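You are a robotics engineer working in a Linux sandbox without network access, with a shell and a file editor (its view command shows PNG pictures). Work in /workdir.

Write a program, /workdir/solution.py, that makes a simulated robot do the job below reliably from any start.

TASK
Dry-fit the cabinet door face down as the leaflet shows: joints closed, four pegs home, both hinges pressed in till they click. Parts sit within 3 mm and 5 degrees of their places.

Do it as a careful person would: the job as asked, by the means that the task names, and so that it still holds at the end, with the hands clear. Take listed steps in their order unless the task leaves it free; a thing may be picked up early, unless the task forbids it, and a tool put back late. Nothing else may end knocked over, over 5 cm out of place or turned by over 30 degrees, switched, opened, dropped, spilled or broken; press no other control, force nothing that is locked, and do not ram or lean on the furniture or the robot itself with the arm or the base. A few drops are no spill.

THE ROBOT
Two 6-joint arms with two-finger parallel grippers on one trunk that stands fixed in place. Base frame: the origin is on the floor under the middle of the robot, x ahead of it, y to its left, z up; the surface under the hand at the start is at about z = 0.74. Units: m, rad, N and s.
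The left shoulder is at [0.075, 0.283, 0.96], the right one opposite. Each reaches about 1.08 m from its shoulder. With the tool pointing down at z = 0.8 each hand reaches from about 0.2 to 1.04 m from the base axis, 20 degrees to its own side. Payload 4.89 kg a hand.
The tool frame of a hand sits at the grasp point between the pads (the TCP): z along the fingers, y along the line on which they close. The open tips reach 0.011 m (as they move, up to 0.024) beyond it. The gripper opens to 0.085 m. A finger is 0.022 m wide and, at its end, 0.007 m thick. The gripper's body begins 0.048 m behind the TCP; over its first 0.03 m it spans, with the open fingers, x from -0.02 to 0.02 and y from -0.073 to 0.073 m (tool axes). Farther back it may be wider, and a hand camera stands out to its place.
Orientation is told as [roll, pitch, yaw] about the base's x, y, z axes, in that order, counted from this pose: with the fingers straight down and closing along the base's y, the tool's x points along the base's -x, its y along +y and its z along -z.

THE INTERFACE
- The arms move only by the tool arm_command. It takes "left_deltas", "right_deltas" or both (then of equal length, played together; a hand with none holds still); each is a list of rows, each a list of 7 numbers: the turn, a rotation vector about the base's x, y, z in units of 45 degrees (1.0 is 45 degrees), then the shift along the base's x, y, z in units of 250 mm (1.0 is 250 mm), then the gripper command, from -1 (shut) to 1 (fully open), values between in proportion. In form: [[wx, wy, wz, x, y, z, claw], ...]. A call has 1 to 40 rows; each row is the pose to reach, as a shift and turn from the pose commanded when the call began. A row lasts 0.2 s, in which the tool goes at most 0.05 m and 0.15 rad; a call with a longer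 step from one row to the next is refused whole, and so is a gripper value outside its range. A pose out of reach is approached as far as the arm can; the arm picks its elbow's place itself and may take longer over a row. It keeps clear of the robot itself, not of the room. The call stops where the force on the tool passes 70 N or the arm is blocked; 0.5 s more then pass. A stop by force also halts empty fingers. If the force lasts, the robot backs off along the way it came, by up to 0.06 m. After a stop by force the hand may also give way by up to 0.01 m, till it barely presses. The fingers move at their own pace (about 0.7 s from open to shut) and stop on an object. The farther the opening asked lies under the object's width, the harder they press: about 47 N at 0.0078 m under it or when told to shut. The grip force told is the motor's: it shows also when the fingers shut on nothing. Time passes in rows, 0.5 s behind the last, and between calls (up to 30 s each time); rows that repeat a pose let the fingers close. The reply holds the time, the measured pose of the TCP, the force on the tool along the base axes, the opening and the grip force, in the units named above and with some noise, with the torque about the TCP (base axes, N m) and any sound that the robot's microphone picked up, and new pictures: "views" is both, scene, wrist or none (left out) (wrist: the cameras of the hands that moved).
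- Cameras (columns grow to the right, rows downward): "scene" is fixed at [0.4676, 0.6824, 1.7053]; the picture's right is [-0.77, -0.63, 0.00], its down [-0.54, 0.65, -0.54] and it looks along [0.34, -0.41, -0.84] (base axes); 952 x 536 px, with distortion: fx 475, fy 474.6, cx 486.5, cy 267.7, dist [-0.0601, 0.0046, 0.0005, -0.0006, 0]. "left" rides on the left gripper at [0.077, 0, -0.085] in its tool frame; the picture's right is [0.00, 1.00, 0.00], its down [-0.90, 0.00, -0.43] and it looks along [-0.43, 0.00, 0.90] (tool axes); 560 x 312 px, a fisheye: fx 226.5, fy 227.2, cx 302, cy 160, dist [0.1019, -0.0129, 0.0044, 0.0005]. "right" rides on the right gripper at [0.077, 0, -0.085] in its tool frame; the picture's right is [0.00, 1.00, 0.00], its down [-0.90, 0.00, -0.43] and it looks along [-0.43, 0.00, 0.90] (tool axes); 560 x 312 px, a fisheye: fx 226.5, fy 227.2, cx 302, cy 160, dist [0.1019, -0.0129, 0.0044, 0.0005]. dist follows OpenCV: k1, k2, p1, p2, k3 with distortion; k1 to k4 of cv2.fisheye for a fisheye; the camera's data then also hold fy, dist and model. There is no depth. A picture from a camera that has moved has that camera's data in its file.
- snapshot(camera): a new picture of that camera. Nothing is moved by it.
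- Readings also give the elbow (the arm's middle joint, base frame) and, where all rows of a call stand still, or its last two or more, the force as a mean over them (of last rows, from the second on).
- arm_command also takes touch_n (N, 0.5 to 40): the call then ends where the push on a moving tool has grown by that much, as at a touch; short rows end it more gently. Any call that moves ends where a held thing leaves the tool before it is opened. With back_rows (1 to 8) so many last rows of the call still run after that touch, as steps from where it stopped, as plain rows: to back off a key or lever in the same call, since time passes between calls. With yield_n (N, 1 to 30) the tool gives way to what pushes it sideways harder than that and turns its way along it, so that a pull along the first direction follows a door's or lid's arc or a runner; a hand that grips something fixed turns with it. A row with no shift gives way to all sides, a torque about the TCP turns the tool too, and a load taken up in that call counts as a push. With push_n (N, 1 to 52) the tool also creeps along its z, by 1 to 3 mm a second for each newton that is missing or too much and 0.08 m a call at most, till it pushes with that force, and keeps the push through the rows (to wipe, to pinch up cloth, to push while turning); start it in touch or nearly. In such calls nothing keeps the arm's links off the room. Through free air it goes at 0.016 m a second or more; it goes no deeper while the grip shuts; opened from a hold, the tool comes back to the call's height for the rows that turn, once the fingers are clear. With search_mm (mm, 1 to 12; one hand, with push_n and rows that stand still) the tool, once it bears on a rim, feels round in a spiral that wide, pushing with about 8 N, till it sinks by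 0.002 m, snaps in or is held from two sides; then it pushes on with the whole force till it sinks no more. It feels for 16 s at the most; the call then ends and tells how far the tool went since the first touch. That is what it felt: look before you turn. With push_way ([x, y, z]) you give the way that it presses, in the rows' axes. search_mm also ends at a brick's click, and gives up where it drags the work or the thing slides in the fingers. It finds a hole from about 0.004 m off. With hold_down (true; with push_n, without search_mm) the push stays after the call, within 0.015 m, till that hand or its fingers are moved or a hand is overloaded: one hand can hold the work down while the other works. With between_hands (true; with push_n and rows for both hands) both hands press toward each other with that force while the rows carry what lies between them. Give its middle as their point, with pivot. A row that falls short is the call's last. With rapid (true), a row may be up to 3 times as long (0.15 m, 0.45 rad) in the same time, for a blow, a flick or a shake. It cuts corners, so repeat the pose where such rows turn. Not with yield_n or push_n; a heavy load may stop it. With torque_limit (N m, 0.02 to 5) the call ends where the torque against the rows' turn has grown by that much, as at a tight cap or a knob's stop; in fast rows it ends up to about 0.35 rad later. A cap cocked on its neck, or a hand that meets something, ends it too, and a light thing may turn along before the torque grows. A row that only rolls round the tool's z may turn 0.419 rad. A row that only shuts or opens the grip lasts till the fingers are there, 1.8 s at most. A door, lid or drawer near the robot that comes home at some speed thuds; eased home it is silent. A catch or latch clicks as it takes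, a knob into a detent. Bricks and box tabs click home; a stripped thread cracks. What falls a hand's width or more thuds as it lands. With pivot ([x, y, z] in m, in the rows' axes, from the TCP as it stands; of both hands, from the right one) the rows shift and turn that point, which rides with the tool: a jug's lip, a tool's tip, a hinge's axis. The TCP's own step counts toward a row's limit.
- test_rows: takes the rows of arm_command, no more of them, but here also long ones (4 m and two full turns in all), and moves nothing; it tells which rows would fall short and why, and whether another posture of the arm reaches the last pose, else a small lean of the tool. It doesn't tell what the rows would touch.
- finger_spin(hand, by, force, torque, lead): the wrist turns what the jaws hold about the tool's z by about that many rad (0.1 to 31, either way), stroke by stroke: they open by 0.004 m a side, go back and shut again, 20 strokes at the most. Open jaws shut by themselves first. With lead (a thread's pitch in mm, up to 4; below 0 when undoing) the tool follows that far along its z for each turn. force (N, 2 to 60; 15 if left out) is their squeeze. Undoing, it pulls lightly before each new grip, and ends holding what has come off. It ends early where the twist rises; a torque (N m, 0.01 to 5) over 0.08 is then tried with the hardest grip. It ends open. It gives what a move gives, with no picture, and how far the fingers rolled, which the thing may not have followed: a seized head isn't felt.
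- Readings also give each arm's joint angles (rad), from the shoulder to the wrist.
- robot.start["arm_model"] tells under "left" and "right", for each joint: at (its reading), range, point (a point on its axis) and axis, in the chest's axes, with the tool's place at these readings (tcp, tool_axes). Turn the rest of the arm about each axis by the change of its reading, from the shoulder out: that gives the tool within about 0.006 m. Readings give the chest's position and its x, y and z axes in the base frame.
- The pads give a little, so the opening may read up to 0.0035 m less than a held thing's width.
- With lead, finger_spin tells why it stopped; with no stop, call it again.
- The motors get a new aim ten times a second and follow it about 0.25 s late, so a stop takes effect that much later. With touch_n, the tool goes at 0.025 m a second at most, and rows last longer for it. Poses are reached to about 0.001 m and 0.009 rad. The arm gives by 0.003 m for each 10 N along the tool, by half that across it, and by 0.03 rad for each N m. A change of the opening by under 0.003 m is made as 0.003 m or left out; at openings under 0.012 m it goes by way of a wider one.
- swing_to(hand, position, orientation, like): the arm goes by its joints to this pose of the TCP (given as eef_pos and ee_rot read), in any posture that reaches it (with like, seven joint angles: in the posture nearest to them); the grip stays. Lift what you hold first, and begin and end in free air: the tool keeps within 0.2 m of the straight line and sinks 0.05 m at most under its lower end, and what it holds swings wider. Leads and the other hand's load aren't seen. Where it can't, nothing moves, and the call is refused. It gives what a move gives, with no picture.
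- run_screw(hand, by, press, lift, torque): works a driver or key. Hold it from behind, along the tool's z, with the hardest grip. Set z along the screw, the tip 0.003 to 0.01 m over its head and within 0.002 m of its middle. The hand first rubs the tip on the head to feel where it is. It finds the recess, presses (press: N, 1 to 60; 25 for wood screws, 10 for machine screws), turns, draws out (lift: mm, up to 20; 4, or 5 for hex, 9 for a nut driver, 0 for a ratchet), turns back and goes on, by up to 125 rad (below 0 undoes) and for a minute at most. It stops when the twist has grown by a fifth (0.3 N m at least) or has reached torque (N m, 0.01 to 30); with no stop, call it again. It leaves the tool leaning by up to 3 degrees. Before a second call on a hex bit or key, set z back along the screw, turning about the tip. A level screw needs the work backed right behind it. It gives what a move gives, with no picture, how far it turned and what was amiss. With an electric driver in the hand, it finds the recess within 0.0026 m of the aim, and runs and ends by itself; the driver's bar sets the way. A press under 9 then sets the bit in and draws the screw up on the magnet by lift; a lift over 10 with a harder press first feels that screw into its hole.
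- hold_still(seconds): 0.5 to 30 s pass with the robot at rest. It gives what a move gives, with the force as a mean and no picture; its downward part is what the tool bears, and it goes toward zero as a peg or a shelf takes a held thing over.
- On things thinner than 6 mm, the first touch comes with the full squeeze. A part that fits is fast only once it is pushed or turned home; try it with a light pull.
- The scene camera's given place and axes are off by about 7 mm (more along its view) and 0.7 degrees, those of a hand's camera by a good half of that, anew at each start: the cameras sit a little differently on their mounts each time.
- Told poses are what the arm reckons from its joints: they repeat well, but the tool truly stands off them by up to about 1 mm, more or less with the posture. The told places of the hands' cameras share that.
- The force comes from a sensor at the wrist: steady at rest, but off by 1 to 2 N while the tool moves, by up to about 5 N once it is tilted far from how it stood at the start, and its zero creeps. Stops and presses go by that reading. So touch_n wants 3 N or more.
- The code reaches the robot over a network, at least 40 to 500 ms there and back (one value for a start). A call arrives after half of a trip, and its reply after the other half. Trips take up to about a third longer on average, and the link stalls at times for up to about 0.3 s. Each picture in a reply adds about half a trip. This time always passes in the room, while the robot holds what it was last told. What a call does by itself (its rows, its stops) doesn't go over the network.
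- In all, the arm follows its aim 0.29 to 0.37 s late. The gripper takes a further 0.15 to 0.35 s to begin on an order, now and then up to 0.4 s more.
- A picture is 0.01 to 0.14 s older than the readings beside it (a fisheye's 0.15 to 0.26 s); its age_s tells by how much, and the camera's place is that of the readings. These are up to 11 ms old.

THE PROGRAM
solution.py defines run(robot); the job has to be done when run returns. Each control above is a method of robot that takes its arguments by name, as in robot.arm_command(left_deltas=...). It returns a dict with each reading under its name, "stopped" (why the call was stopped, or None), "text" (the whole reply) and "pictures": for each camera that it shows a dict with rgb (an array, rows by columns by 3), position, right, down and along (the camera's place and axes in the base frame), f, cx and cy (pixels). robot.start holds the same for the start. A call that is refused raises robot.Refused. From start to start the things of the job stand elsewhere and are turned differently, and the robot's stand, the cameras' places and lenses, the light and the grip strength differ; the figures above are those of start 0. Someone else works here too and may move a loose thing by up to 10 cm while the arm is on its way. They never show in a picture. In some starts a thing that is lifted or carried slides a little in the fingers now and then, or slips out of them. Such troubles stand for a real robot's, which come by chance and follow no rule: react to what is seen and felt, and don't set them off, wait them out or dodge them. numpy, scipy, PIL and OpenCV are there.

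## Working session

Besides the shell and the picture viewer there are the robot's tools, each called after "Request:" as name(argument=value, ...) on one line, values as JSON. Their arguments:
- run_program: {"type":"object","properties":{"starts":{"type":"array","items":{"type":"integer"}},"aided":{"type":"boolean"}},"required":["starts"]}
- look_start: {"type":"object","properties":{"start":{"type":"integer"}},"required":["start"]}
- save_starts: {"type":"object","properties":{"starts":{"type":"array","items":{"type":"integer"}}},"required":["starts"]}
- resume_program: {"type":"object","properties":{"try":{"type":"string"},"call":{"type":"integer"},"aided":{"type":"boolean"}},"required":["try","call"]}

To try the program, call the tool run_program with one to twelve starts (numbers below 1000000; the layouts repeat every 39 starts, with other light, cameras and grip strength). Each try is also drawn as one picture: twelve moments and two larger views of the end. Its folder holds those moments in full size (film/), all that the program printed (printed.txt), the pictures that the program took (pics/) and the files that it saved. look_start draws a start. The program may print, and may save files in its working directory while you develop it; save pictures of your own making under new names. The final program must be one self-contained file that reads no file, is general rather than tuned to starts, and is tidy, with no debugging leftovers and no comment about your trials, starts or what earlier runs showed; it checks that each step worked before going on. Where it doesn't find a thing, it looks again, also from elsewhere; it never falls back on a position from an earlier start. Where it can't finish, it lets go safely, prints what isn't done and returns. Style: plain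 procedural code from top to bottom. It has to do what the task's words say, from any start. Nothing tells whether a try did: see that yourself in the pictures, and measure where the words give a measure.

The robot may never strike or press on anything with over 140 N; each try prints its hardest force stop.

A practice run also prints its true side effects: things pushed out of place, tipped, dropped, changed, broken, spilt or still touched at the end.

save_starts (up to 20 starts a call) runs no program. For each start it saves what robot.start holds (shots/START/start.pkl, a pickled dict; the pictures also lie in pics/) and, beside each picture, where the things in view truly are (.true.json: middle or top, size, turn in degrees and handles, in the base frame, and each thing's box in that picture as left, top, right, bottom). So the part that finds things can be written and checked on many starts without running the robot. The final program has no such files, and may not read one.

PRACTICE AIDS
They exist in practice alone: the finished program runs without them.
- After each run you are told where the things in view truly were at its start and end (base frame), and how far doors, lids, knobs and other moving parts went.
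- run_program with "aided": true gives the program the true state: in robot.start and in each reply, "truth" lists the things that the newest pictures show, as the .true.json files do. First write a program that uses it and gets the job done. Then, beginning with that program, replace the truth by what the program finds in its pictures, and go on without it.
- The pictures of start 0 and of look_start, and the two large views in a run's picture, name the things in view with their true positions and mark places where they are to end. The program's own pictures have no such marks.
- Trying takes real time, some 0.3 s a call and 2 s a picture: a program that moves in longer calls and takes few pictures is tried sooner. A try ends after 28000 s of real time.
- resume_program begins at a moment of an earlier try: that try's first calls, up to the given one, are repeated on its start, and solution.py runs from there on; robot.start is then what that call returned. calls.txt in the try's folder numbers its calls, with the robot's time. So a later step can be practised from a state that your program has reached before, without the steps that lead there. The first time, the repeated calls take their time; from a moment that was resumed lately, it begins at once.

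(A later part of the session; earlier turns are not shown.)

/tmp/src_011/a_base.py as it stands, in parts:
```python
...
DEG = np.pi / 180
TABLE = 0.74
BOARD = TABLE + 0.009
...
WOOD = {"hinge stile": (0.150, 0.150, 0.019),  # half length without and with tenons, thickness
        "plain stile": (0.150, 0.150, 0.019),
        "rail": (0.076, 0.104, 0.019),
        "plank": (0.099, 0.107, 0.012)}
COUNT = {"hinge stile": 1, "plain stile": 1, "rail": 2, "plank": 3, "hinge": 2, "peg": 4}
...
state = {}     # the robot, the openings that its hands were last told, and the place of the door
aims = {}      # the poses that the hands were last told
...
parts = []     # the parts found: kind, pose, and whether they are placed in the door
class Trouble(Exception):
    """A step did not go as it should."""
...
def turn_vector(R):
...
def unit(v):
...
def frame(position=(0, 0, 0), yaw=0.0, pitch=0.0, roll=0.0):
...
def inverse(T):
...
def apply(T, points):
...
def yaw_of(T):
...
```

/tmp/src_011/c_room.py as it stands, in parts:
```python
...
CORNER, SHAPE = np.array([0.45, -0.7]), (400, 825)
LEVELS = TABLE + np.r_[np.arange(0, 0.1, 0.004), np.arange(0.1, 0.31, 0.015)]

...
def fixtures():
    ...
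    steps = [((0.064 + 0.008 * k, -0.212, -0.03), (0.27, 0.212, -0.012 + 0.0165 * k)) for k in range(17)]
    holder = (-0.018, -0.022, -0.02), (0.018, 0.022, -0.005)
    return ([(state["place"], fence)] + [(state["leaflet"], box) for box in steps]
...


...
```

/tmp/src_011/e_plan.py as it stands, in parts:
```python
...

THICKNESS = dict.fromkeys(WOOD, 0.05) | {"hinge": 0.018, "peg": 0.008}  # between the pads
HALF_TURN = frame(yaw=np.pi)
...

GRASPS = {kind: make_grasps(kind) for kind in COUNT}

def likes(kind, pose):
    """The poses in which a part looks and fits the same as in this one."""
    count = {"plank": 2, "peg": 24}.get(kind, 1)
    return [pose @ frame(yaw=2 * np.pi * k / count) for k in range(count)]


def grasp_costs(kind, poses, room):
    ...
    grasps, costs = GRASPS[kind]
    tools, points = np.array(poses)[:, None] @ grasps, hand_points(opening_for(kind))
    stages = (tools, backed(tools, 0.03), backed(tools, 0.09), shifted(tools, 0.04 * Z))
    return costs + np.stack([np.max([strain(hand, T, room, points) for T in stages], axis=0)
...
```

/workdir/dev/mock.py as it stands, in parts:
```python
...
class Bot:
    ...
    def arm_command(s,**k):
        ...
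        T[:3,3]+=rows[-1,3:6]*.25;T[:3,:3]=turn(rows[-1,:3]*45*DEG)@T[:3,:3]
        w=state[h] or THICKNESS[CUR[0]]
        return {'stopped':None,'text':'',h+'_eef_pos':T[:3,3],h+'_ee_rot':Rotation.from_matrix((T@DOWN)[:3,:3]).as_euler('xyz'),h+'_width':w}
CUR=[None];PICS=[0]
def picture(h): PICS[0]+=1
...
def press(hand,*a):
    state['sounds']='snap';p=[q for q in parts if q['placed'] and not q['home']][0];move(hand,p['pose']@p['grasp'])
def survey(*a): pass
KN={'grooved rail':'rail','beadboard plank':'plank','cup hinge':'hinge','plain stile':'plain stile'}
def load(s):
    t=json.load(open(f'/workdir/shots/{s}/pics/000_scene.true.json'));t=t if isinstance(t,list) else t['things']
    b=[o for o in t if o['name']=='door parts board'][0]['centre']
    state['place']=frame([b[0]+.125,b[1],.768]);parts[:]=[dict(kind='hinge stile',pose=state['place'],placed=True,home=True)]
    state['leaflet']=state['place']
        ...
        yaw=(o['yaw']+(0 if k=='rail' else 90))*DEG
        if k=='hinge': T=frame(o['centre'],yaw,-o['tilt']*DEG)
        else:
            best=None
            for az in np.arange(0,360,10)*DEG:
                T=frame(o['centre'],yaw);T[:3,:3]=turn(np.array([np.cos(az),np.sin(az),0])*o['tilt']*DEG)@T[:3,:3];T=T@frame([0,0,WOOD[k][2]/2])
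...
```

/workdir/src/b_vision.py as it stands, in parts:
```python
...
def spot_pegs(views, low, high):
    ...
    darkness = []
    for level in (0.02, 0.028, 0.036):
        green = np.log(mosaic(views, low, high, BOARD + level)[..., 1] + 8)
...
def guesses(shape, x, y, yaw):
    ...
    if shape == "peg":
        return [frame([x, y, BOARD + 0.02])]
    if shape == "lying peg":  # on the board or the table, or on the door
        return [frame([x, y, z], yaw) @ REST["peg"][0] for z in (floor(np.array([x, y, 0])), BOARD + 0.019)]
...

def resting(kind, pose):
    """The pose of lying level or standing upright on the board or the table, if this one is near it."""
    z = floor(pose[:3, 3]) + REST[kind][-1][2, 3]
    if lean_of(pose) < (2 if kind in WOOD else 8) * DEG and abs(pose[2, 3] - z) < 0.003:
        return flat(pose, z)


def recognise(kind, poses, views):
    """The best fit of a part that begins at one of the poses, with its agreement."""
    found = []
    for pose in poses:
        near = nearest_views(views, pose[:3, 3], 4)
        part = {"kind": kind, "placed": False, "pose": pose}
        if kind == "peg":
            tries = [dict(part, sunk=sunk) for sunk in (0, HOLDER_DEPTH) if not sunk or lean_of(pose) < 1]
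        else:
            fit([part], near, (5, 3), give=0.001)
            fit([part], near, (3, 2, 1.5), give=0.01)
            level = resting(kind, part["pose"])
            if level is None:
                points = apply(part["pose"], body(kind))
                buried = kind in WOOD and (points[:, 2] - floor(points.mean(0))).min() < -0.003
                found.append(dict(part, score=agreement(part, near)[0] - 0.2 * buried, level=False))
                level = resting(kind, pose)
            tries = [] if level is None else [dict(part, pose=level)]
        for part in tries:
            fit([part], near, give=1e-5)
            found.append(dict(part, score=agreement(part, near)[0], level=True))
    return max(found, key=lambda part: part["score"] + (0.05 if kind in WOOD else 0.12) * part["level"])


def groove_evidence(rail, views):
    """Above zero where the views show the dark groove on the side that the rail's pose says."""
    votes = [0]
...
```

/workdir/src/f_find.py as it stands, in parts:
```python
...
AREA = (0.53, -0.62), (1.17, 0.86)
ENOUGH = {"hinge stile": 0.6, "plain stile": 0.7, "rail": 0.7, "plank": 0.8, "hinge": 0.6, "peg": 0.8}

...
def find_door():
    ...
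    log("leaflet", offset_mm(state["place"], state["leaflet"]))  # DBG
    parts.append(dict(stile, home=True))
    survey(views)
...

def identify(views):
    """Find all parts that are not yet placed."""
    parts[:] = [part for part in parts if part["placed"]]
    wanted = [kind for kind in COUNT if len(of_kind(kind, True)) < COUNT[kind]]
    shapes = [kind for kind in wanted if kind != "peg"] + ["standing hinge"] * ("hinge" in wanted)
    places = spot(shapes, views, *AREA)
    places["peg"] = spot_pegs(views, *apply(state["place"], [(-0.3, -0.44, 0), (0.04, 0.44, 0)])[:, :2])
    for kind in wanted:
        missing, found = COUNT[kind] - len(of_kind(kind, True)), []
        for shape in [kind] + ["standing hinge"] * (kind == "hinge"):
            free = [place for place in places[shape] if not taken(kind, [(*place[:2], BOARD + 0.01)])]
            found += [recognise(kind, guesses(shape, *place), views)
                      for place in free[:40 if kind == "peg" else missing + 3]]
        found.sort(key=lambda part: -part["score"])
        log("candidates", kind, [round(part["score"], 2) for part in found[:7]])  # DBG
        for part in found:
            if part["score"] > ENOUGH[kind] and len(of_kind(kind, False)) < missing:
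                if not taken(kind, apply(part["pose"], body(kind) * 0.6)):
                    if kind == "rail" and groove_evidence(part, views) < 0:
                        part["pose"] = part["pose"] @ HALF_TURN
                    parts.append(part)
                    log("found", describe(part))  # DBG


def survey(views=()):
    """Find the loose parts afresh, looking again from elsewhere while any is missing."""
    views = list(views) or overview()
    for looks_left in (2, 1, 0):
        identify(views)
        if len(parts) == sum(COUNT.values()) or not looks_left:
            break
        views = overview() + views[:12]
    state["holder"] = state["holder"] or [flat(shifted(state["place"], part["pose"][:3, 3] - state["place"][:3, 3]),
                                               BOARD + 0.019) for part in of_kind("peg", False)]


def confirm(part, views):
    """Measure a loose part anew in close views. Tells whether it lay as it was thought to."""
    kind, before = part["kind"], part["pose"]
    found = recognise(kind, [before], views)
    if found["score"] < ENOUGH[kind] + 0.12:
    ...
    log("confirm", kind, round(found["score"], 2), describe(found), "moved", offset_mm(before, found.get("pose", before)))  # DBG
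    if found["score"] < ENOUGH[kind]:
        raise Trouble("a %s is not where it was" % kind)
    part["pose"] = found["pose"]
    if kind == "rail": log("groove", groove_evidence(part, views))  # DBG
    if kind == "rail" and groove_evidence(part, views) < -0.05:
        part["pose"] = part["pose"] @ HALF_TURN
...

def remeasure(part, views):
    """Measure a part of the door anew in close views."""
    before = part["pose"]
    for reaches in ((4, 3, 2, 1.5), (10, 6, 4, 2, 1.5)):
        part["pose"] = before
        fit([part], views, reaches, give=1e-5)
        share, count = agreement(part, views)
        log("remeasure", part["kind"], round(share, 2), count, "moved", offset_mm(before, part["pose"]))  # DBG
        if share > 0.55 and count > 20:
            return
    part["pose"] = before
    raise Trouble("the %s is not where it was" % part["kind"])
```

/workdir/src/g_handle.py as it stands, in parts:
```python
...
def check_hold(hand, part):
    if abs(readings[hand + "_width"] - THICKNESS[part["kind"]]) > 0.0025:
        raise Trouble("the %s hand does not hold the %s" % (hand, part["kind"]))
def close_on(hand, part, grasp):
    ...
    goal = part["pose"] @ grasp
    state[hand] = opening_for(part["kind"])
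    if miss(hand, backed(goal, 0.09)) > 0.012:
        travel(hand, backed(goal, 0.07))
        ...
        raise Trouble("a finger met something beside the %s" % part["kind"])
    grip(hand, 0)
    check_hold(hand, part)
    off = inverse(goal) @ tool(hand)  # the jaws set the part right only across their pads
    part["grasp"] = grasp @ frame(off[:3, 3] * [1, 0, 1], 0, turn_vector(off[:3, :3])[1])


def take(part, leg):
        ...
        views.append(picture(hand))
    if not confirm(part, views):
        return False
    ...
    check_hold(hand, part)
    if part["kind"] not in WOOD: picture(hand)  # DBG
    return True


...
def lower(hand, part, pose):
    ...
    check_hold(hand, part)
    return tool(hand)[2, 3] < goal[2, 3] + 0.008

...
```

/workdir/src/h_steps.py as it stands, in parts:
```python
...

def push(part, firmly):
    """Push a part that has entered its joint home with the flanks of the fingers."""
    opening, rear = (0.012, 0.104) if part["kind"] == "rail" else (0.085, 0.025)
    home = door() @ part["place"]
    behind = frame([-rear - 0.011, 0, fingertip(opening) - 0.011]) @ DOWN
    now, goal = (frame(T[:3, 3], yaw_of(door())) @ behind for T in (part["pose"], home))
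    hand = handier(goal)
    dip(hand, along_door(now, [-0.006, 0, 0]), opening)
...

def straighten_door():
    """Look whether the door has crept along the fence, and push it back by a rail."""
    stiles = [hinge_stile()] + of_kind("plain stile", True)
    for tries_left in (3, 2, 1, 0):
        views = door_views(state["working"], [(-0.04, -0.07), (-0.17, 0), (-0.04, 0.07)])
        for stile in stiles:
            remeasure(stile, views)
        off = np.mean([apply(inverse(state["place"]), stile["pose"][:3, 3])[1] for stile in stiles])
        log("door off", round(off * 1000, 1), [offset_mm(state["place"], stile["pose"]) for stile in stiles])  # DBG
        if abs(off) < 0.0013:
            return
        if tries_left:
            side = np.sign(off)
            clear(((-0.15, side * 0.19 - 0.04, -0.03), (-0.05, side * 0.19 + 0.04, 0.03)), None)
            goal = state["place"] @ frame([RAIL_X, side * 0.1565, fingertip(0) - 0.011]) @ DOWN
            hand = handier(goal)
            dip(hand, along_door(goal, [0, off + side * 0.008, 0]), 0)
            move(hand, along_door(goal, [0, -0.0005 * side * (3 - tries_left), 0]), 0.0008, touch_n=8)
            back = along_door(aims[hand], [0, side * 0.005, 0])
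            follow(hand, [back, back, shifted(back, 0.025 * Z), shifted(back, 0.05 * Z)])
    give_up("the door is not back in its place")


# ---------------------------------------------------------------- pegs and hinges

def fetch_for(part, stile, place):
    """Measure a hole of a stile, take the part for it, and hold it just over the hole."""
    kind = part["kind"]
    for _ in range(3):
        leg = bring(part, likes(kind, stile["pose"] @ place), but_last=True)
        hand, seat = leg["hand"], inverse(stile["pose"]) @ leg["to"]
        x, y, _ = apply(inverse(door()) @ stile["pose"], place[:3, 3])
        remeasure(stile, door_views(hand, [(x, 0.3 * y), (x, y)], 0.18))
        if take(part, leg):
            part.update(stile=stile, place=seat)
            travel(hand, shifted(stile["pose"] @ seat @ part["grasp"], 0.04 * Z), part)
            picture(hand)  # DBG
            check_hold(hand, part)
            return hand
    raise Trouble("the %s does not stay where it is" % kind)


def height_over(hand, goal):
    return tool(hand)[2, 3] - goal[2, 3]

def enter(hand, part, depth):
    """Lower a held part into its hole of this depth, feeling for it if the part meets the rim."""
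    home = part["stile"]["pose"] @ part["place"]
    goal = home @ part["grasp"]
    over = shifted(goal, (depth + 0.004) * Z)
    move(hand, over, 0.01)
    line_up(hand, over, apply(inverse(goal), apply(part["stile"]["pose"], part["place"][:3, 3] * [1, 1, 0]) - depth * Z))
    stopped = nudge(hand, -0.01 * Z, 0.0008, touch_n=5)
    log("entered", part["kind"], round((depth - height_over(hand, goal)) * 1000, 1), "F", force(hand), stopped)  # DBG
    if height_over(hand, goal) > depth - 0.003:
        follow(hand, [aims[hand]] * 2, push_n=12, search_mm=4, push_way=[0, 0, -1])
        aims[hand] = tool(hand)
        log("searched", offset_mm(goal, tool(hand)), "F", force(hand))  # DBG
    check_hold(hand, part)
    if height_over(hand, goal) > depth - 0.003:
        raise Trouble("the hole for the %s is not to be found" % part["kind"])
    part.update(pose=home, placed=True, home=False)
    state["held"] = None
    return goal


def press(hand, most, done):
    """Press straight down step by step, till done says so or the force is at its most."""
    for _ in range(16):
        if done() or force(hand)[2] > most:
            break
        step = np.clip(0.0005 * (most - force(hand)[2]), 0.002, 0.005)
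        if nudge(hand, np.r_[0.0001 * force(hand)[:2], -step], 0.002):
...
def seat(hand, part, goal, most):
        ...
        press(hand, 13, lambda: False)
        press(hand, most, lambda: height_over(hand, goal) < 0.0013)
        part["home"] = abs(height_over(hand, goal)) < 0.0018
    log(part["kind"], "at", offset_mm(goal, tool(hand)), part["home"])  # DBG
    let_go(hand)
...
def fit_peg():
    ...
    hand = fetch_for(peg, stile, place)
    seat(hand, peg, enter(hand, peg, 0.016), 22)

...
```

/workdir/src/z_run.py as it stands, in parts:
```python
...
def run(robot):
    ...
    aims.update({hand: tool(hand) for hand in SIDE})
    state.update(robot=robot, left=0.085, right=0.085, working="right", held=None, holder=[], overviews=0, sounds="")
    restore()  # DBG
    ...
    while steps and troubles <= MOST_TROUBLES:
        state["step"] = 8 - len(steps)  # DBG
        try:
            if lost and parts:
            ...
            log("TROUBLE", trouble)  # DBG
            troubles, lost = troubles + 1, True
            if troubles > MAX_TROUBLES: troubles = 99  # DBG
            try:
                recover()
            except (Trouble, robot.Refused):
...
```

```bash
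cd /workdir; python3 - <<'E'
def sub(f,*pairs):
    s=open(f).read()
    for a,b in pairs:
        if isinstance(a,tuple):
            i=s.index(a[0]);j=s.index(a[1],i) if a[1] else len(s);s=s[:i]+b+s[j:]
        else:
            assert s.count(a)==1,(f,a,s.count(a));s=s.replace(a,b)
    open(f,'w').write(s)
import inspect
open('dev/sub.py','w').write(inspect.getsource(sub) if 0 else '''def sub(f,*pairs):
    f='/workdir/src/'+f;s=open(f).read()
    for a,b in pairs:
        if isinstance(a,tuple):
            i=s.index(a[0]);j=s.index(a[1],i) if a[1] else len(s);s=s[:i]+b+s[j:]
        else:
            assert s.count(a)==1,(f,a,s.count(a));s=s.replace(a,b)
    open(f,'w').write(s)
''')
exec(open('dev/sub.py').read())
sub('b_vision.py',
(('def resting','def groove_evidence'),'''def resting(kind, pose):
    """The nearest pose in which a part rests on the bare board or table."""
    rest = max(REST[kind], key=lambda T: T[2, :3] @ pose[2, :3])
    up = pose[:3, :3] @ rest[2, :3]
    level = turned(pose, unit(np.cross(up, Z)) * np.arccos(np.clip(up[2], -1, 1)))
    level[2, 3] = floor(pose[:3, 3]) + rest[2, 3]
    return level


def recognise(kind, poses, views):
    """The best fit of a part that begins at one of the poses, with its agreement."""
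    found = []
    for pose in poses:
        near = nearest_views(views, pose[:3, 3], 4)
        part = {"kind": kind, "placed": False, "pose": pose, "level": False}
        if kind == "peg":
            tries = [dict(part, sunk=sunk) for sunk in (0, HOLDER_DEPTH) if not sunk or lean_of(pose) < 1]
        else:
            fit([part], near, (5, 3), give=0.001)
            fit([part], near, (3, 2, 1.5), give=0.01 if kind in WOOD else 0.003)
            level = resting(kind, part["pose"])
            tries = [dict(part, pose=level)]
            if lean_of(part["pose"] @ inverse(level)) > 2 * DEG or abs((part["pose"] - level)[2, 3]) > 0.003:
                points = apply(part["pose"], body(kind))
                buried = kind in WOOD and (points[:, 2] - floor(points.mean(0))).min() < -0.003
                found.append(dict(part, score=agreement(part, near)[0] - 0.2 * buried))
        for part in tries:
            fit([part], near, give=1e-5)
            found.append(dict(part, score=agreement(part, near)[0], level=True))
    return max(found, key=lambda part: part["score"] + (0.05 if kind in WOOD else 0.1) * part["level"])


'''),
('for level in (0.02, 0.028, 0.036):','for level in (0.017, 0.024, 0.031):'),
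('''        return [frame([x, y, BOARD + 0.02])]
''','''        return [frame([x, y, floor(np.array([x, y, 0])) + 0.02])]
'''))
sub('c_room.py',
('LEVELS = TABLE + np.r_','LEVELS = TABLE + 0.0005 + np.r_'),
('holder = (-0.018, -0.022, -0.02), (0.018, 0.022, -0.005)','holder = (-0.0175, -0.019, -0.02), (0.0175, 0.019, HOLDER_DEPTH - 0.02)'))
sub('e_plan.py',
(('THICKNESS = ','GRASPS = '),'''GIRTH = dict.fromkeys(WOOD, (0.05, 0, 0)) | {"hinge": (0.0125, 0.018, 0), "peg": (0.008, 0.008, 0.04)}
HALF_TURN, QUARTER_TURN = frame(yaw=np.pi), frame(yaw=np.pi / 2)


def width(kind, grasp):
    """How much of a part lies between the pads."""
    return abs(grasp[:3, 1]) @ GIRTH[kind]


def opening_for(kind, grasp):
    return width(kind, grasp) + 0.013


def pinch(opening, x, lowest, pitch, roll=0):
    """The tool, closing along y, with its fingertips at x and their lower corner at a height."""
    pitch, roll = pitch * DEG, roll * DEG
    T = frame([x, 0, lowest + 0.011 * abs(np.sin(pitch))], 0, pitch, roll) @ DOWN
    return backed(T, fingertip(opening))


def make_grasps(kind):
    """The poses of the tool on a part of this kind, and what speaks against each."""
    lying = inverse(REST[kind][0])
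    if kind in WOOD:
        depths = ((0.0098, 0), (0.0075, 0.7)) if kind == "plank" else ((0.015, 0), (0.012, 0.5))
        options = [(QUARTER_TURN @ pinch(0.05, x, -depth, pitch), cost + abs(x) * 30 + abs(pitch) / 30)
                   for x in (0, -0.02, 0.02, -0.04, 0.04) for pitch in (0, -20, 20) for depth, cost in depths]
    elif kind == "hinge":
        options = [(lying @ pinch(0.018, -0.003 - 0.00027 * pitch, lowest, pitch), abs(pitch) / 100)
                   for pitch, lowest in ((-52, 0.003), (-20, 0.006), (0, 0.007), (15, 0.007), (30, 0.006))]
        options += [(lying @ pinch(0.018, -0.005, 0.0105, pitch, roll), 0.4 + abs(roll) / 6)
                    for pitch in (0, -12) for roll in (0, -10, 10, -20, 20)]
        options += [(pinch(0.018, 0.004 - 0.012 * np.sin(pitch * DEG), -0.02, pitch), cost)
                    for pitch, cost in ((-25, 0), (-33, 0.4), (-40, 1), (25, 0.3))]
    else:
        options = [(pinch(0.008, -0.009 * np.sin(pitch * DEG), 0.005, pitch), (pitch / 25) ** 2)
                   for pitch in (0, -10, -20, -28, -35, -42)]
        options += [(lying @ pinch(0.008, -0.007, 0.001, -45), 3.5)]
        options += [(lying @ pinch(0.008, x, 0.001, pitch), 20 * abs(x) + abs(pitch) / 15)
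                    for x in (0, -0.012, -0.022) for pitch in (0, -15, 15)]
        options += [(lying @ QUARTER_TURN @ pinch(0.04, x, 0.001, pitch), 2 + 100 * abs(x))
                    for x, pitch in ((0, 0), (0.008, 0), (-0.008, 0), (0.009, -20))]
    options += [(T @ HALF_TURN, cost) for T, cost in options]
    return np.array([T for T, _ in options]), np.array([cost for _, cost in options])


'''),
('''    count = {"plank": 2''','''    if kind == "peg" and lean_of(pose) > 1:
        return [pose, pose @ frame(roll=np.pi)]
    count = {"plank": 2'''),
('''    tools, points = np.array(poses)[:, None] @ grasps, hand_points(opening_for(kind))
''','''    tools = np.array(poses)[:, None] @ grasps
    points = np.array([hand_points(opening_for(kind, grasp)) for grasp in grasps])
'''))
sub('f_find.py',
('"hinge": 0.6, "peg": 0.8}','"hinge": 0.6, "peg": 0.6}'),
(('def identify','def confirm'),'''def identify(views):
    """Find all parts that are not yet placed."""
    parts[:] = [part for part in parts if part["placed"]]
    wanted = [kind for kind in COUNT if len(of_kind(kind, True)) < COUNT[kind]]
    shapes = {"hinge": ["hinge", "standing hinge"], "peg": ["peg", "lying peg"]}
    places = spot([shape for kind in wanted if kind != "peg" for shape in shapes.get(kind, [kind])], views, *AREA)
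    if "peg" in wanted:
        places |= spot(["lying peg"], views, *AREA, BOARD + 0.006)
        places["peg"] = [(*T[:2, 3], 0) for T in state["holder"]]
        places["peg"] += list(spot_pegs(views, *apply(state["place"], [(-0.29, -0.6, 0), (0.04, 0.6, 0)])[:, :2]))
    for kind in wanted:
        missing, found = COUNT[kind] - len(of_kind(kind, True)), []
        for shape in shapes.get(kind, [kind]):
            height = BOARD + (0.023 if shape == "lying peg" else 0.01)
            free = [place for place in places[shape] if not taken(kind, [(*place[:2], height)])]
            found += [recognise(kind, guesses(shape, *place), views)
                      for place in free[:50 if shape == "peg" else missing + 3]]
        found.sort(key=lambda part: 0.15 * doubts(part) - part["score"])
        log("candidates", kind, [round(part["score"], 2) for part in found[:7]])  # DBG
        for part in found:
            if part["score"] > ENOUGH[kind] and len(of_kind(kind, False)) < missing:
                if not taken(kind, apply(part["pose"], body(kind) * 0.6)):
                    if kind == "rail" and groove_evidence(part, views) < 0:
                        part["pose"] = part["pose"] @ HALF_TURN
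                    parts.append(part)
                    log("found", describe(part))  # DBG


def doubts(part):
    """How often a close look has not shown such a part at this place."""
    return sum(kind == part["kind"] and np.linalg.norm(at - part["pose"][:3, 3]) < 0.015 for kind, at in state["missed"])


def survey(views=()):
    """Find the loose parts afresh, looking again from elsewhere while any is missing."""
    views = list(views) or overview()
    for looks_left in (2, 1, 0):
        identify(views)
        if len(parts) == sum(COUNT.values()) or not looks_left:
            break
        views = overview() + views[:12]
    holes = [frame(peg["pose"][:3, 3], yaw_of(state["place"])) for peg in of_kind("peg", False)
             if peg["sunk"] and peg["score"] > 0.72]
    state["holder"] = max(holes, state["holder"], key=len)


'''),
('''    if found["score"] < ENOUGH[kind]:
        raise Trouble("a %s is not where it was" % kind)
    part["pose"] = found["pose"]
''','''    if found["score"] < ENOUGH[kind]:
        state["missed"].append((kind, before[:3, 3]))
        raise Trouble("a %s is not where it was" % kind)
    part["pose"] = found["pose"]
'''),
(('def remeasure',None),'''def remeasure(part, views):
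    """Measure a part of the door anew in close views."""
    before, best = part["pose"], (0, part["pose"])
    for reaches in ((4, 3, 2, 1.5), (10, 6, 4, 2, 1.5), (18, 12, 8, 5, 3, 2, 1.5)):
        part["pose"] = before
        fit([part], views, reaches, give=1e-5)
        share, count = agreement(part, views)
        log("remeasure", part["kind"], round(share, 2), count, "moved", offset_mm(before, part["pose"]))  # DBG
        if share > best[0] + 0.03 and count > 20:
            best = share, part["pose"]
        if best[0] > 0.88:
            break
    part["pose"] = best[1] if best[0] > 0.6 else before
    if best[0] <= 0.6:
        raise Trouble("the %s is not where it was" % part["kind"])
'''))
sub('g_handle.py',
('- THICKNESS[part["kind"]]) > 0.0025:','- width(part["kind"], part["grasp"])) > 0.0035:'),
('''    state[hand] = opening_for(part["kind"])
    if miss''','''    state[hand] = opening_for(part["kind"], grasp)
    if miss'''),
('''    grip(hand, 0)
    check_hold(hand, part)
    off = inverse(goal) @ tool(hand)  # the jaws set the part right only across their pads
    part["grasp"] = grasp @ frame(off[:3, 3] * [1, 0, 1], 0, turn_vector(off[:3, :3])[1])
''','''    grip(hand, 0)
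    off = inverse(goal) @ tool(hand)  # the jaws set the part right only across their pads
    part["grasp"] = grasp @ frame(off[:3, 3] * [1, 0, 1], 0, turn_vector(off[:3, :3])[1])
    check_hold(hand, part)
'''),
(('''    state[hand] = opening_for(part["kind"])
    above''','''    if not confirm(part'''),'''    state[hand] = opening_for(part["kind"], leg["grasp"])
    above, room, views = backed(part["pose"] @ leg["grasp"], 0.09), room_map(), []
    sides = np.array([[above @ frame(side * by * Y) for by in (0.125, 0.1, 0.075, 0.05)] for side in (-1, 1)])
    costs = strain(hand, sides, room, hand_points(state[hand])) + [0, 0.5, 1.5, 3]
    for side in costs.min(1).argsort()[:1 if part["kind"] in WOOD else 2]:
        if np.isfinite(costs[side].min()):
            travel(hand, sides[side, costs[side].argmin()])
            views.append(picture(hand))
    travel(hand, above)
    views.append(picture(hand))
'''),
('''    if part["kind"] not in WOOD: picture(hand)  # DBG
''',''),
('''    picture(hand)  # DBG
    check_hold(hand, part)
    move(hand, goal, 0.003, touch_n=5)''','''    if part["kind"] not in WOOD: picture(hand)  # DBG
    check_hold(hand, part)
    move(hand, goal, 0.003, touch_n=5)'''),
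('goal[2, 3] + 0.008','goal[2, 3] + (0.014 if part["kind"] == "hinge" else 0.008)'))
sub('h_steps.py',
('''    home = door() @ part["place"]
    behind = frame([-rear - 0.011, 0, fingertip(opening) - 0.011]) @ DOWN
    now, goal = (frame(T[:3, 3], yaw_of(door())) @ behind for T in (part["pose"], home))
''','''    home = state["place"] @ frame(astray(part)[:, 1].mean() * Y) @ part["place"]
    behind = frame([-rear - 0.011, 0, fingertip(opening) - 0.011]) @ DOWN
    now, goal = (frame(T[:3, 3], yaw_of(state["place"])) @ behind for T in (part["pose"], home))
'''),
('''def push(part, firmly):''','''def astray(part):
    """How far the two ends of a wooden part are from their places, in the door's axes."""
    ends = [(0, s * WOOD[part["kind"]][0], 0) for s in (-1, 1)]
    return apply(inverse(state["place"]) @ part["pose"], ends) - apply(part["place"], ends)


def push(part, firmly):'''),
(('def straighten_door','def height_over'),'''def straighten_door():
    """Look whether the door has crept, and push it back to the fence and, by a rail, along it."""
    stiles = [hinge_stile()] + of_kind("plain stile", True)
    for tries_left in (4, 3, 2, 1, 0):
        views = door_views(state["working"], [(-0.04, -0.07), (-0.17, 0), (-0.04, 0.07)])
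        for stile in stiles:
            remeasure(stile, views)
        offs = np.vstack([astray(stile) for stile in stiles])
        off = offs[:, 1].mean()
        log("door off", (offs[:, :2].T * 1000).round(1).tolist())  # DBG
        if offs[:, 0].min() > -0.001 and abs(off) < 0.0013:
            return
        if tries_left and abs(off) >= 0.0013:
            side = np.sign(off)
            clear(((-0.15, side * 0.19 - 0.04, -0.03), (-0.05, side * 0.19 + 0.04, 0.03)), None)
            goal = state["place"] @ frame([RAIL_X, side * 0.1565, fingertip(0) - 0.011]) @ DOWN
            hand = handier(goal)
            dip(hand, along_door(goal, [0, off + side * 0.008, 0]), 0)
            move(hand, along_door(goal, [0, -0.0004 * side * (4 - tries_left), 0]), 0.0008, touch_n=8)
            back = along_door(aims[hand], [0, side * 0.005, 0])
            follow(hand, [back, back, shifted(back, 0.025 * Z), shifted(back, 0.05 * Z)])
        elif tries_left:
            clear(((-0.28, -0.09, -0.03), (-0.2, 0.09, 0.03)), None)
            push(stiles[1], 9 - tries_left)
    if abs(offs).max() > 0.0025:
        give_up("the door is not back in its place")


# ---------------------------------------------------------------- pegs and hinges

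TRIES = [(0, 0), (0, 0), (1, 0), (-1, 0), (0, 1), (0, -1), (2, 0), (-2, 0), (1, 1), (-1, -1), (1, -1), (-1, 1)]


def fetch_for(part, stile, place):
    """Measure a hole of a stile, take the part for it, and hold it over the hole."""
    kind = part["kind"]
    for tries_left in (3, 2, 1, 0):
        leg = bring(part, likes(kind, stile["pose"] @ place), but_last=True)
        hand, seat = leg["hand"], inverse(stile["pose"]) @ leg["to"]
        x, y, _ = apply(inverse(door()) @ stile["pose"], place[:3, 3])
        remeasure(stile, door_views(hand, [(x, 0.3 * y), (x, y)], 0.18))
        if tries_left == 3 and astray(stile)[:, 0].min() < -0.0015:
            straighten_door()
        elif take(part, leg):
            part.update(stile=stile, place=seat)
            travel(hand, shifted(stile["pose"] @ seat @ part["grasp"], 0.035 * Z), part)
            return hand
    raise Trouble("the %s does not stay where it is" % kind)


def look_at_load(hand, part):
    """Measure where an upright part sits in the fingers."""
    check_hold(hand, part)
    view, pose = picture(hand), tool(hand) @ inverse(part["grasp"])
    seen = dict(part, pose=pose, sunk=0)
    fit([seen], [view], (6, 3, 2, 1.5), give=1e-5)
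    share, count = agreement(seen, [view])
    by, across = (seen["pose"] - pose)[:3, 3], tool(hand)[:3, 1]
    if unit(camera(view)[:3, 3] - pose[:3, 3])[2] < 0.5:  # from so low, height and distance look alike
        by = across * (by @ across)
    log("in hand", part["kind"], round(share, 2), count, (by @ tool(hand)[:3, :3] * 1000).round(1))  # DBG
    if share > 0.65 and count > 5:
        part["grasp"] = inverse(shifted(pose, by - across * np.clip(by @ across, -0.0004, 0.0004))) @ tool(hand)


'''),
(('def enter','def press('),'''def enter(hand, part, depth):
    """Lower a held part into its hole of this depth. Where it meets the rim, lift it and try anew."""
    home = part["stile"]["pose"] @ part["place"]
    tip = apply(inverse(home), apply(part["stile"]["pose"], part["place"][:3, 3] * [1, 1, 0]) - depth * Z)
    for x, y in TRIES:
        if not x and not y:
            look_at_load(hand, part)
        goal = along_door(home, [0.0012 * x, 0.0012 * y, 0]) @ part["grasp"]
        over = shifted(goal, (depth + 0.004) * Z)
        if not move(hand, over, 0.004, touch_n=6):
            line_up(hand, over, apply(inverse(part["grasp"]), tip))
            nudge(hand, -0.01 * Z, 0.0008, touch_n=5)
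        log("entered", part["kind"], x, y, round((depth - height_over(hand, goal)) * 1000, 1), "F", force(hand))  # DBG
        press(hand, 10, lambda: height_over(hand, goal) < depth - 0.004)
        check_hold(hand, part)
        early = height_over(hand, goal) - depth
        if early < -0.003:
            part.update(pose=home, placed=True, home=False)
            state["held"] = None
            return goal
        if early > 0.0005:  # it hangs lower in the fingers than it did
            part["grasp"] = shifted(part["grasp"], early * Z)
        move(hand, shifted(tool(hand), 0.008 * Z), 0.004)
    raise Trouble("the hole for the %s is not to be found" % part["kind"])


'''),
('''        press(hand, most, lambda: height_over(hand, goal) < 0.0013)
        part["home"] = abs(height_over(hand, goal)) < 0.0018
''','''        press(hand, most, lambda: height_over(hand, goal) < 0.0005)
        part["home"] = -0.002 < height_over(hand, goal) < (0.0018 if most > 13 else 0.0007)
'''),
('enter(hand, peg, 0.016), 22)','enter(hand, peg, 0.016), 13)'))
sub('f_find.py',('parts.append(dict(stile, home=True))','parts.append(dict(stile, home=True, place=np.eye(4)))'))
sub('z_run.py',('holder=[], overviews=0','holder=[], missed=[], overviews=0'),
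('''            troubles, lost = troubles + 1, True
''','''            troubles, lost = troubles + 1, True
            if steps[0] in ("peg", "hinge"):
                steps.insert(0, "door")
'''),('''        state["step"] = 8 - len(steps)  # DBG
''','''        state["step"] = 8 - len(steps) + (len(steps) > 1 and steps[0] == "door" and steps[1] == "hinge")  # DBG
'''))
E
sed -i 's/w=state\[h\] or THICKNESS\[CUR\[0\]\]/w=state[h] or CUR[1]/; s/^CUR=\[None\]/CUR=[None,0]/; s/placed=True,home=True)\]/placed=True,home=True,place=np.eye(4))]/' dev/mock.py
python3 - <<'E'
s=open('/workdir/dev/mock.py').read()
s=s.replace("def survey(*a): pass","""def survey(*a): pass
def look_at_load(*a): pass
_co=close_on
def close_on(h,p,g): CUR[1]=width(p['kind'],g);_co(h,p,g)""")
s=s.replace("state['sounds']='snap';p=[q for q in parts if q['placed'] and not q['home']][0];move(hand,p['pose']@p['grasp'])","""state['sounds']='snap'
    for p in parts:
        if p['placed'] and not p['home']: move(hand,p['pose']@p['grasp'])""")
s=s.replace("""        if k=='hinge': T=frame(o['centre'],yaw,-o['tilt']*DEG)
""","""        if k=='hinge':
            T=frame(o['centre'],yaw,-o['tilt']*DEG);q=apply(T,[(-.0185,-.03,-.026),(-.0185,.03,-.026)]);d=np.diff(floor(q))[0]
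            if o['tilt']>45: T=T@frame(yaw=1.3*d/.06)
""")
open('/workdir/dev/mock.py','w').write(s)
E
(timeout 550 python3 dev/mock.py 7 20 24 28 6 > /tmp/m1.txt 2>&1 & timeout 550 python3 dev/mock.py 30 34 25 26 29 > /tmp/m2.txt 2>&1; wait); cat /tmp/m1.txt /tmp/m2.txt | sed 's/  */ /g' | cut -c1-170
```

```text
Setback: there is no way to move the hinge
Not done: door, hinge
7 takes 14 maxcost 5.5 calls 303 rows 2251 pics 81 cpu 31
Setback: there is no way to move the hinge
Not done: door, hinge
20 takes 15 maxcost 5.3 calls 305 rows 2206 pics 85 cpu 32
 take hinge [0.943 0.608 0.757] yaw -82.8 lean 112.0 left cost 6.2 tool [0.938 0.616 0.779] [ 10. -8. -84.] -> [0.648 0.435 0.784] [0. 0. 0.] False
24 takes 16 maxcost 6.2 calls 328 rows 2366 pics 96 cpu 30
 take hinge [0.942 0.566 0.757] yaw -94.8 lean 112.0 left cost 6.3 tool [0.939 0.575 0.779] [ 10. -8. -96.] -> [0.666 0.433 0.784] [ 0. 0. 30.] False
Setback: there is no way to move the hinge
Not done: door, hinge
28 takes 14 maxcost 6.3 calls 297 rows 2155 pics 81 cpu 28
6 takes 17 maxcost 5.7 calls 335 rows 2424 pics 98 cpu 32
 take hinge [0.933 0.66 0.757] yaw -82.8 lean 112.0 left cost 6.1 tool [0.928 0.668 0.779] [ 10. -8. -84.] -> [0.648 0.552 0.784] [0. 0. 0.] False
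30 takes 17 maxcost 6.1 calls 336 rows 2398 pics 96 cpu 33
34 takes 17 maxcost 5.4 calls 335 rows 2418 pics 98 cpu 33
25 takes 19 maxcost 5.3 calls 364 rows 2669 pics 105 cpu 36
26 takes 18 maxcost 5.6 calls 359 rows 2689 pics 104 cpu 34
29 takes 16 maxcost 5.5 calls 322 rows 2265 pics 95 cpu 30
```

```bash
cd /workdir; ls; wc -l src/*.py; cat build.py; cat src/a_base.py
```

```text
build.py
dev
pics
runs
shots
solution.py
src
start0
  118 src/a_base.py
  414 src/b_vision.py
   84 src/c_room.py
  136 src/d_motion.py
  109 src/e_plan.py
  171 src/f_find.py
  131 src/g_handle.py
  390 src/h_steps.py
   57 src/z_run.py
 1610 total
"""python3 build.py [final | CHECKPOINT.pkl]"""
import glob,sys,base64,os
src="".join(open(f).read() for f in sorted(glob.glob('/workdir/src/[a-z]_*.py')))
arg=sys.argv[1] if len(sys.argv)>1 else ''
if arg=='final':
    src="".join(l for l in src.splitlines(True) if not l.rstrip().endswith('# DBG'))
else:
    src+=open('/workdir/dev/dbg.py').read()+"RESUME = %r\nMAX_TROUBLES = %s\n"%(base64.b64encode(open(arg,'rb').read()) if arg else None,os.environ.get('MT',3))
open('/workdir/solution.py','w').write(src);compile(src,'s','exec');print(len(src.splitlines()),'lines')
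"""Dry-fit the beadboard cabinet door: rails, planks, plain stile, pegs, hinges."""
import cv2
import numpy as np
from scipy.spatial.transform import Rotation

X, Y, Z = np.eye(3)
DEG = np.pi / 180
TABLE = 0.74
BOARD = TABLE + 0.009
SIDE = {"left": 1, "right": -1}

# A wooden part's frame lies in the middle of its top face, y along it, the grooved or
# mortised side towards -x. A peg's lies in its middle, z along it. A hinge's lies in its
# middle, z up the arm, x towards the narrow side of the flange.
WOOD = {"hinge stile": (0.150, 0.150, 0.019),  # half length without and with tenons, thickness
        "plain stile": (0.150, 0.150, 0.019),
        "rail": (0.076, 0.104, 0.019),
        "plank": (0.099, 0.107, 0.012)}
COUNT = {"hinge stile": 1, "plain stile": 1, "rail": 2, "plank": 3, "hinge": 2, "peg": 4}
FLANGE = [(-0.0185, -0.030), (-0.0045, -0.031), (0.0185, -0.0155),
          (0.0185, 0.0155), (-0.0045, 0.031), (-0.0185, 0.030)]
BOXES = {"hinge stile": [((-0.025, -0.15, -0.019), (0.025, 0.15, 0))],
         "plain stile": [((-0.025, -0.15, -0.019), (0.025, 0.15, 0))],
         "rail": [((-0.025, -0.076, -0.019), (0.025, 0.076, 0)),
                  ((-0.015, -0.104, -0.0125), (0.015, 0.104, -0.0065))],
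         "plank": [((-0.025, -0.107, -0.012), (0.025, 0.107, 0))],
         "hinge": [((-0.016, -0.016, -0.039), (0.016, 0.016, -0.027)),
                   ((-0.0185, -0.03, -0.027), (0, 0.03, -0.025)),
                   ((0, -0.02, -0.027), (0.0185, 0.02, -0.025)),
                   ((-0.003, -0.009, -0.025), (0.01, 0.009, 0.039))],
         "peg": [((-0.004, -0.004, -0.02), (0.004, 0.004, 0.02))]}

state = {}     # the robot, the openings that its hands were last told, and the place of the door
aims = {}      # the poses that the hands were last told
readings = {}  # the robot's newest readings
parts = []     # the parts found: kind, pose, and whether they are placed in the door


class Trouble(Exception):
    """A step did not go as it should."""


# ---------------------------------------------------------------- geometry

def turn(vector):
    return Rotation.from_rotvec(vector).as_matrix()


def turn_vector(R):
    return Rotation.from_matrix(R).as_rotvec()


def unit(v):
    return v / (np.linalg.norm(v, axis=-1, keepdims=True) + 1e-12)


def wrap(angle):
    return (angle + np.pi) % (2 * np.pi) - np.pi


def frame(position=(0, 0, 0), yaw=0.0, pitch=0.0, roll=0.0):
    T = np.eye(4)
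    T[:3, :3] = Rotation.from_euler("xyz", [roll, pitch, yaw]).as_matrix()
    T[:3, 3] = position
    return T


def inverse(T):
    return np.linalg.inv(T)


def apply(T, points):
    return np.asarray(points) @ T[:3, :3].T + T[:3, 3]


def apply_all(poses, points):
    return points @ poses[..., :3, :3].swapaxes(-1, -2) + poses[..., None, :3, 3]


def dot(a, b):
    return (a * b).sum(-1)


def shifted(T, by):
    return frame(by) @ T


def turned(T, vector):
    T = T.copy()
    T[:3, :3] = turn(vector) @ T[:3, :3]
    return T


def yaw_of(T):
    return np.arctan2(-T[0, 1], T[1, 1])


def lean_of(T):
    return np.arccos(np.clip(T[2, 2], -1, 1))


def flat(T, z):
    return frame([T[0, 3], T[1, 3], z], yaw_of(T))


def lattice(low, high, gap):
    lines = [np.linspace(a, b, int((b - a) / gap) + 2) for a, b in zip(low, high)]
    return np.stack(np.meshgrid(*lines), -1).reshape(-1, len(low))


def body(kind):
    return np.vstack([lattice(low, high, 0.026) for low, high in BOXES[kind]])


def inside(part, points, margin):
    q = apply(inverse(part["pose"]), points)
    return np.any([((q > np.subtract(low, margin)) & (q < np.add(high, margin))).all(-1)
                   for low, high in BOXES[part["kind"]]], axis=0)
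```

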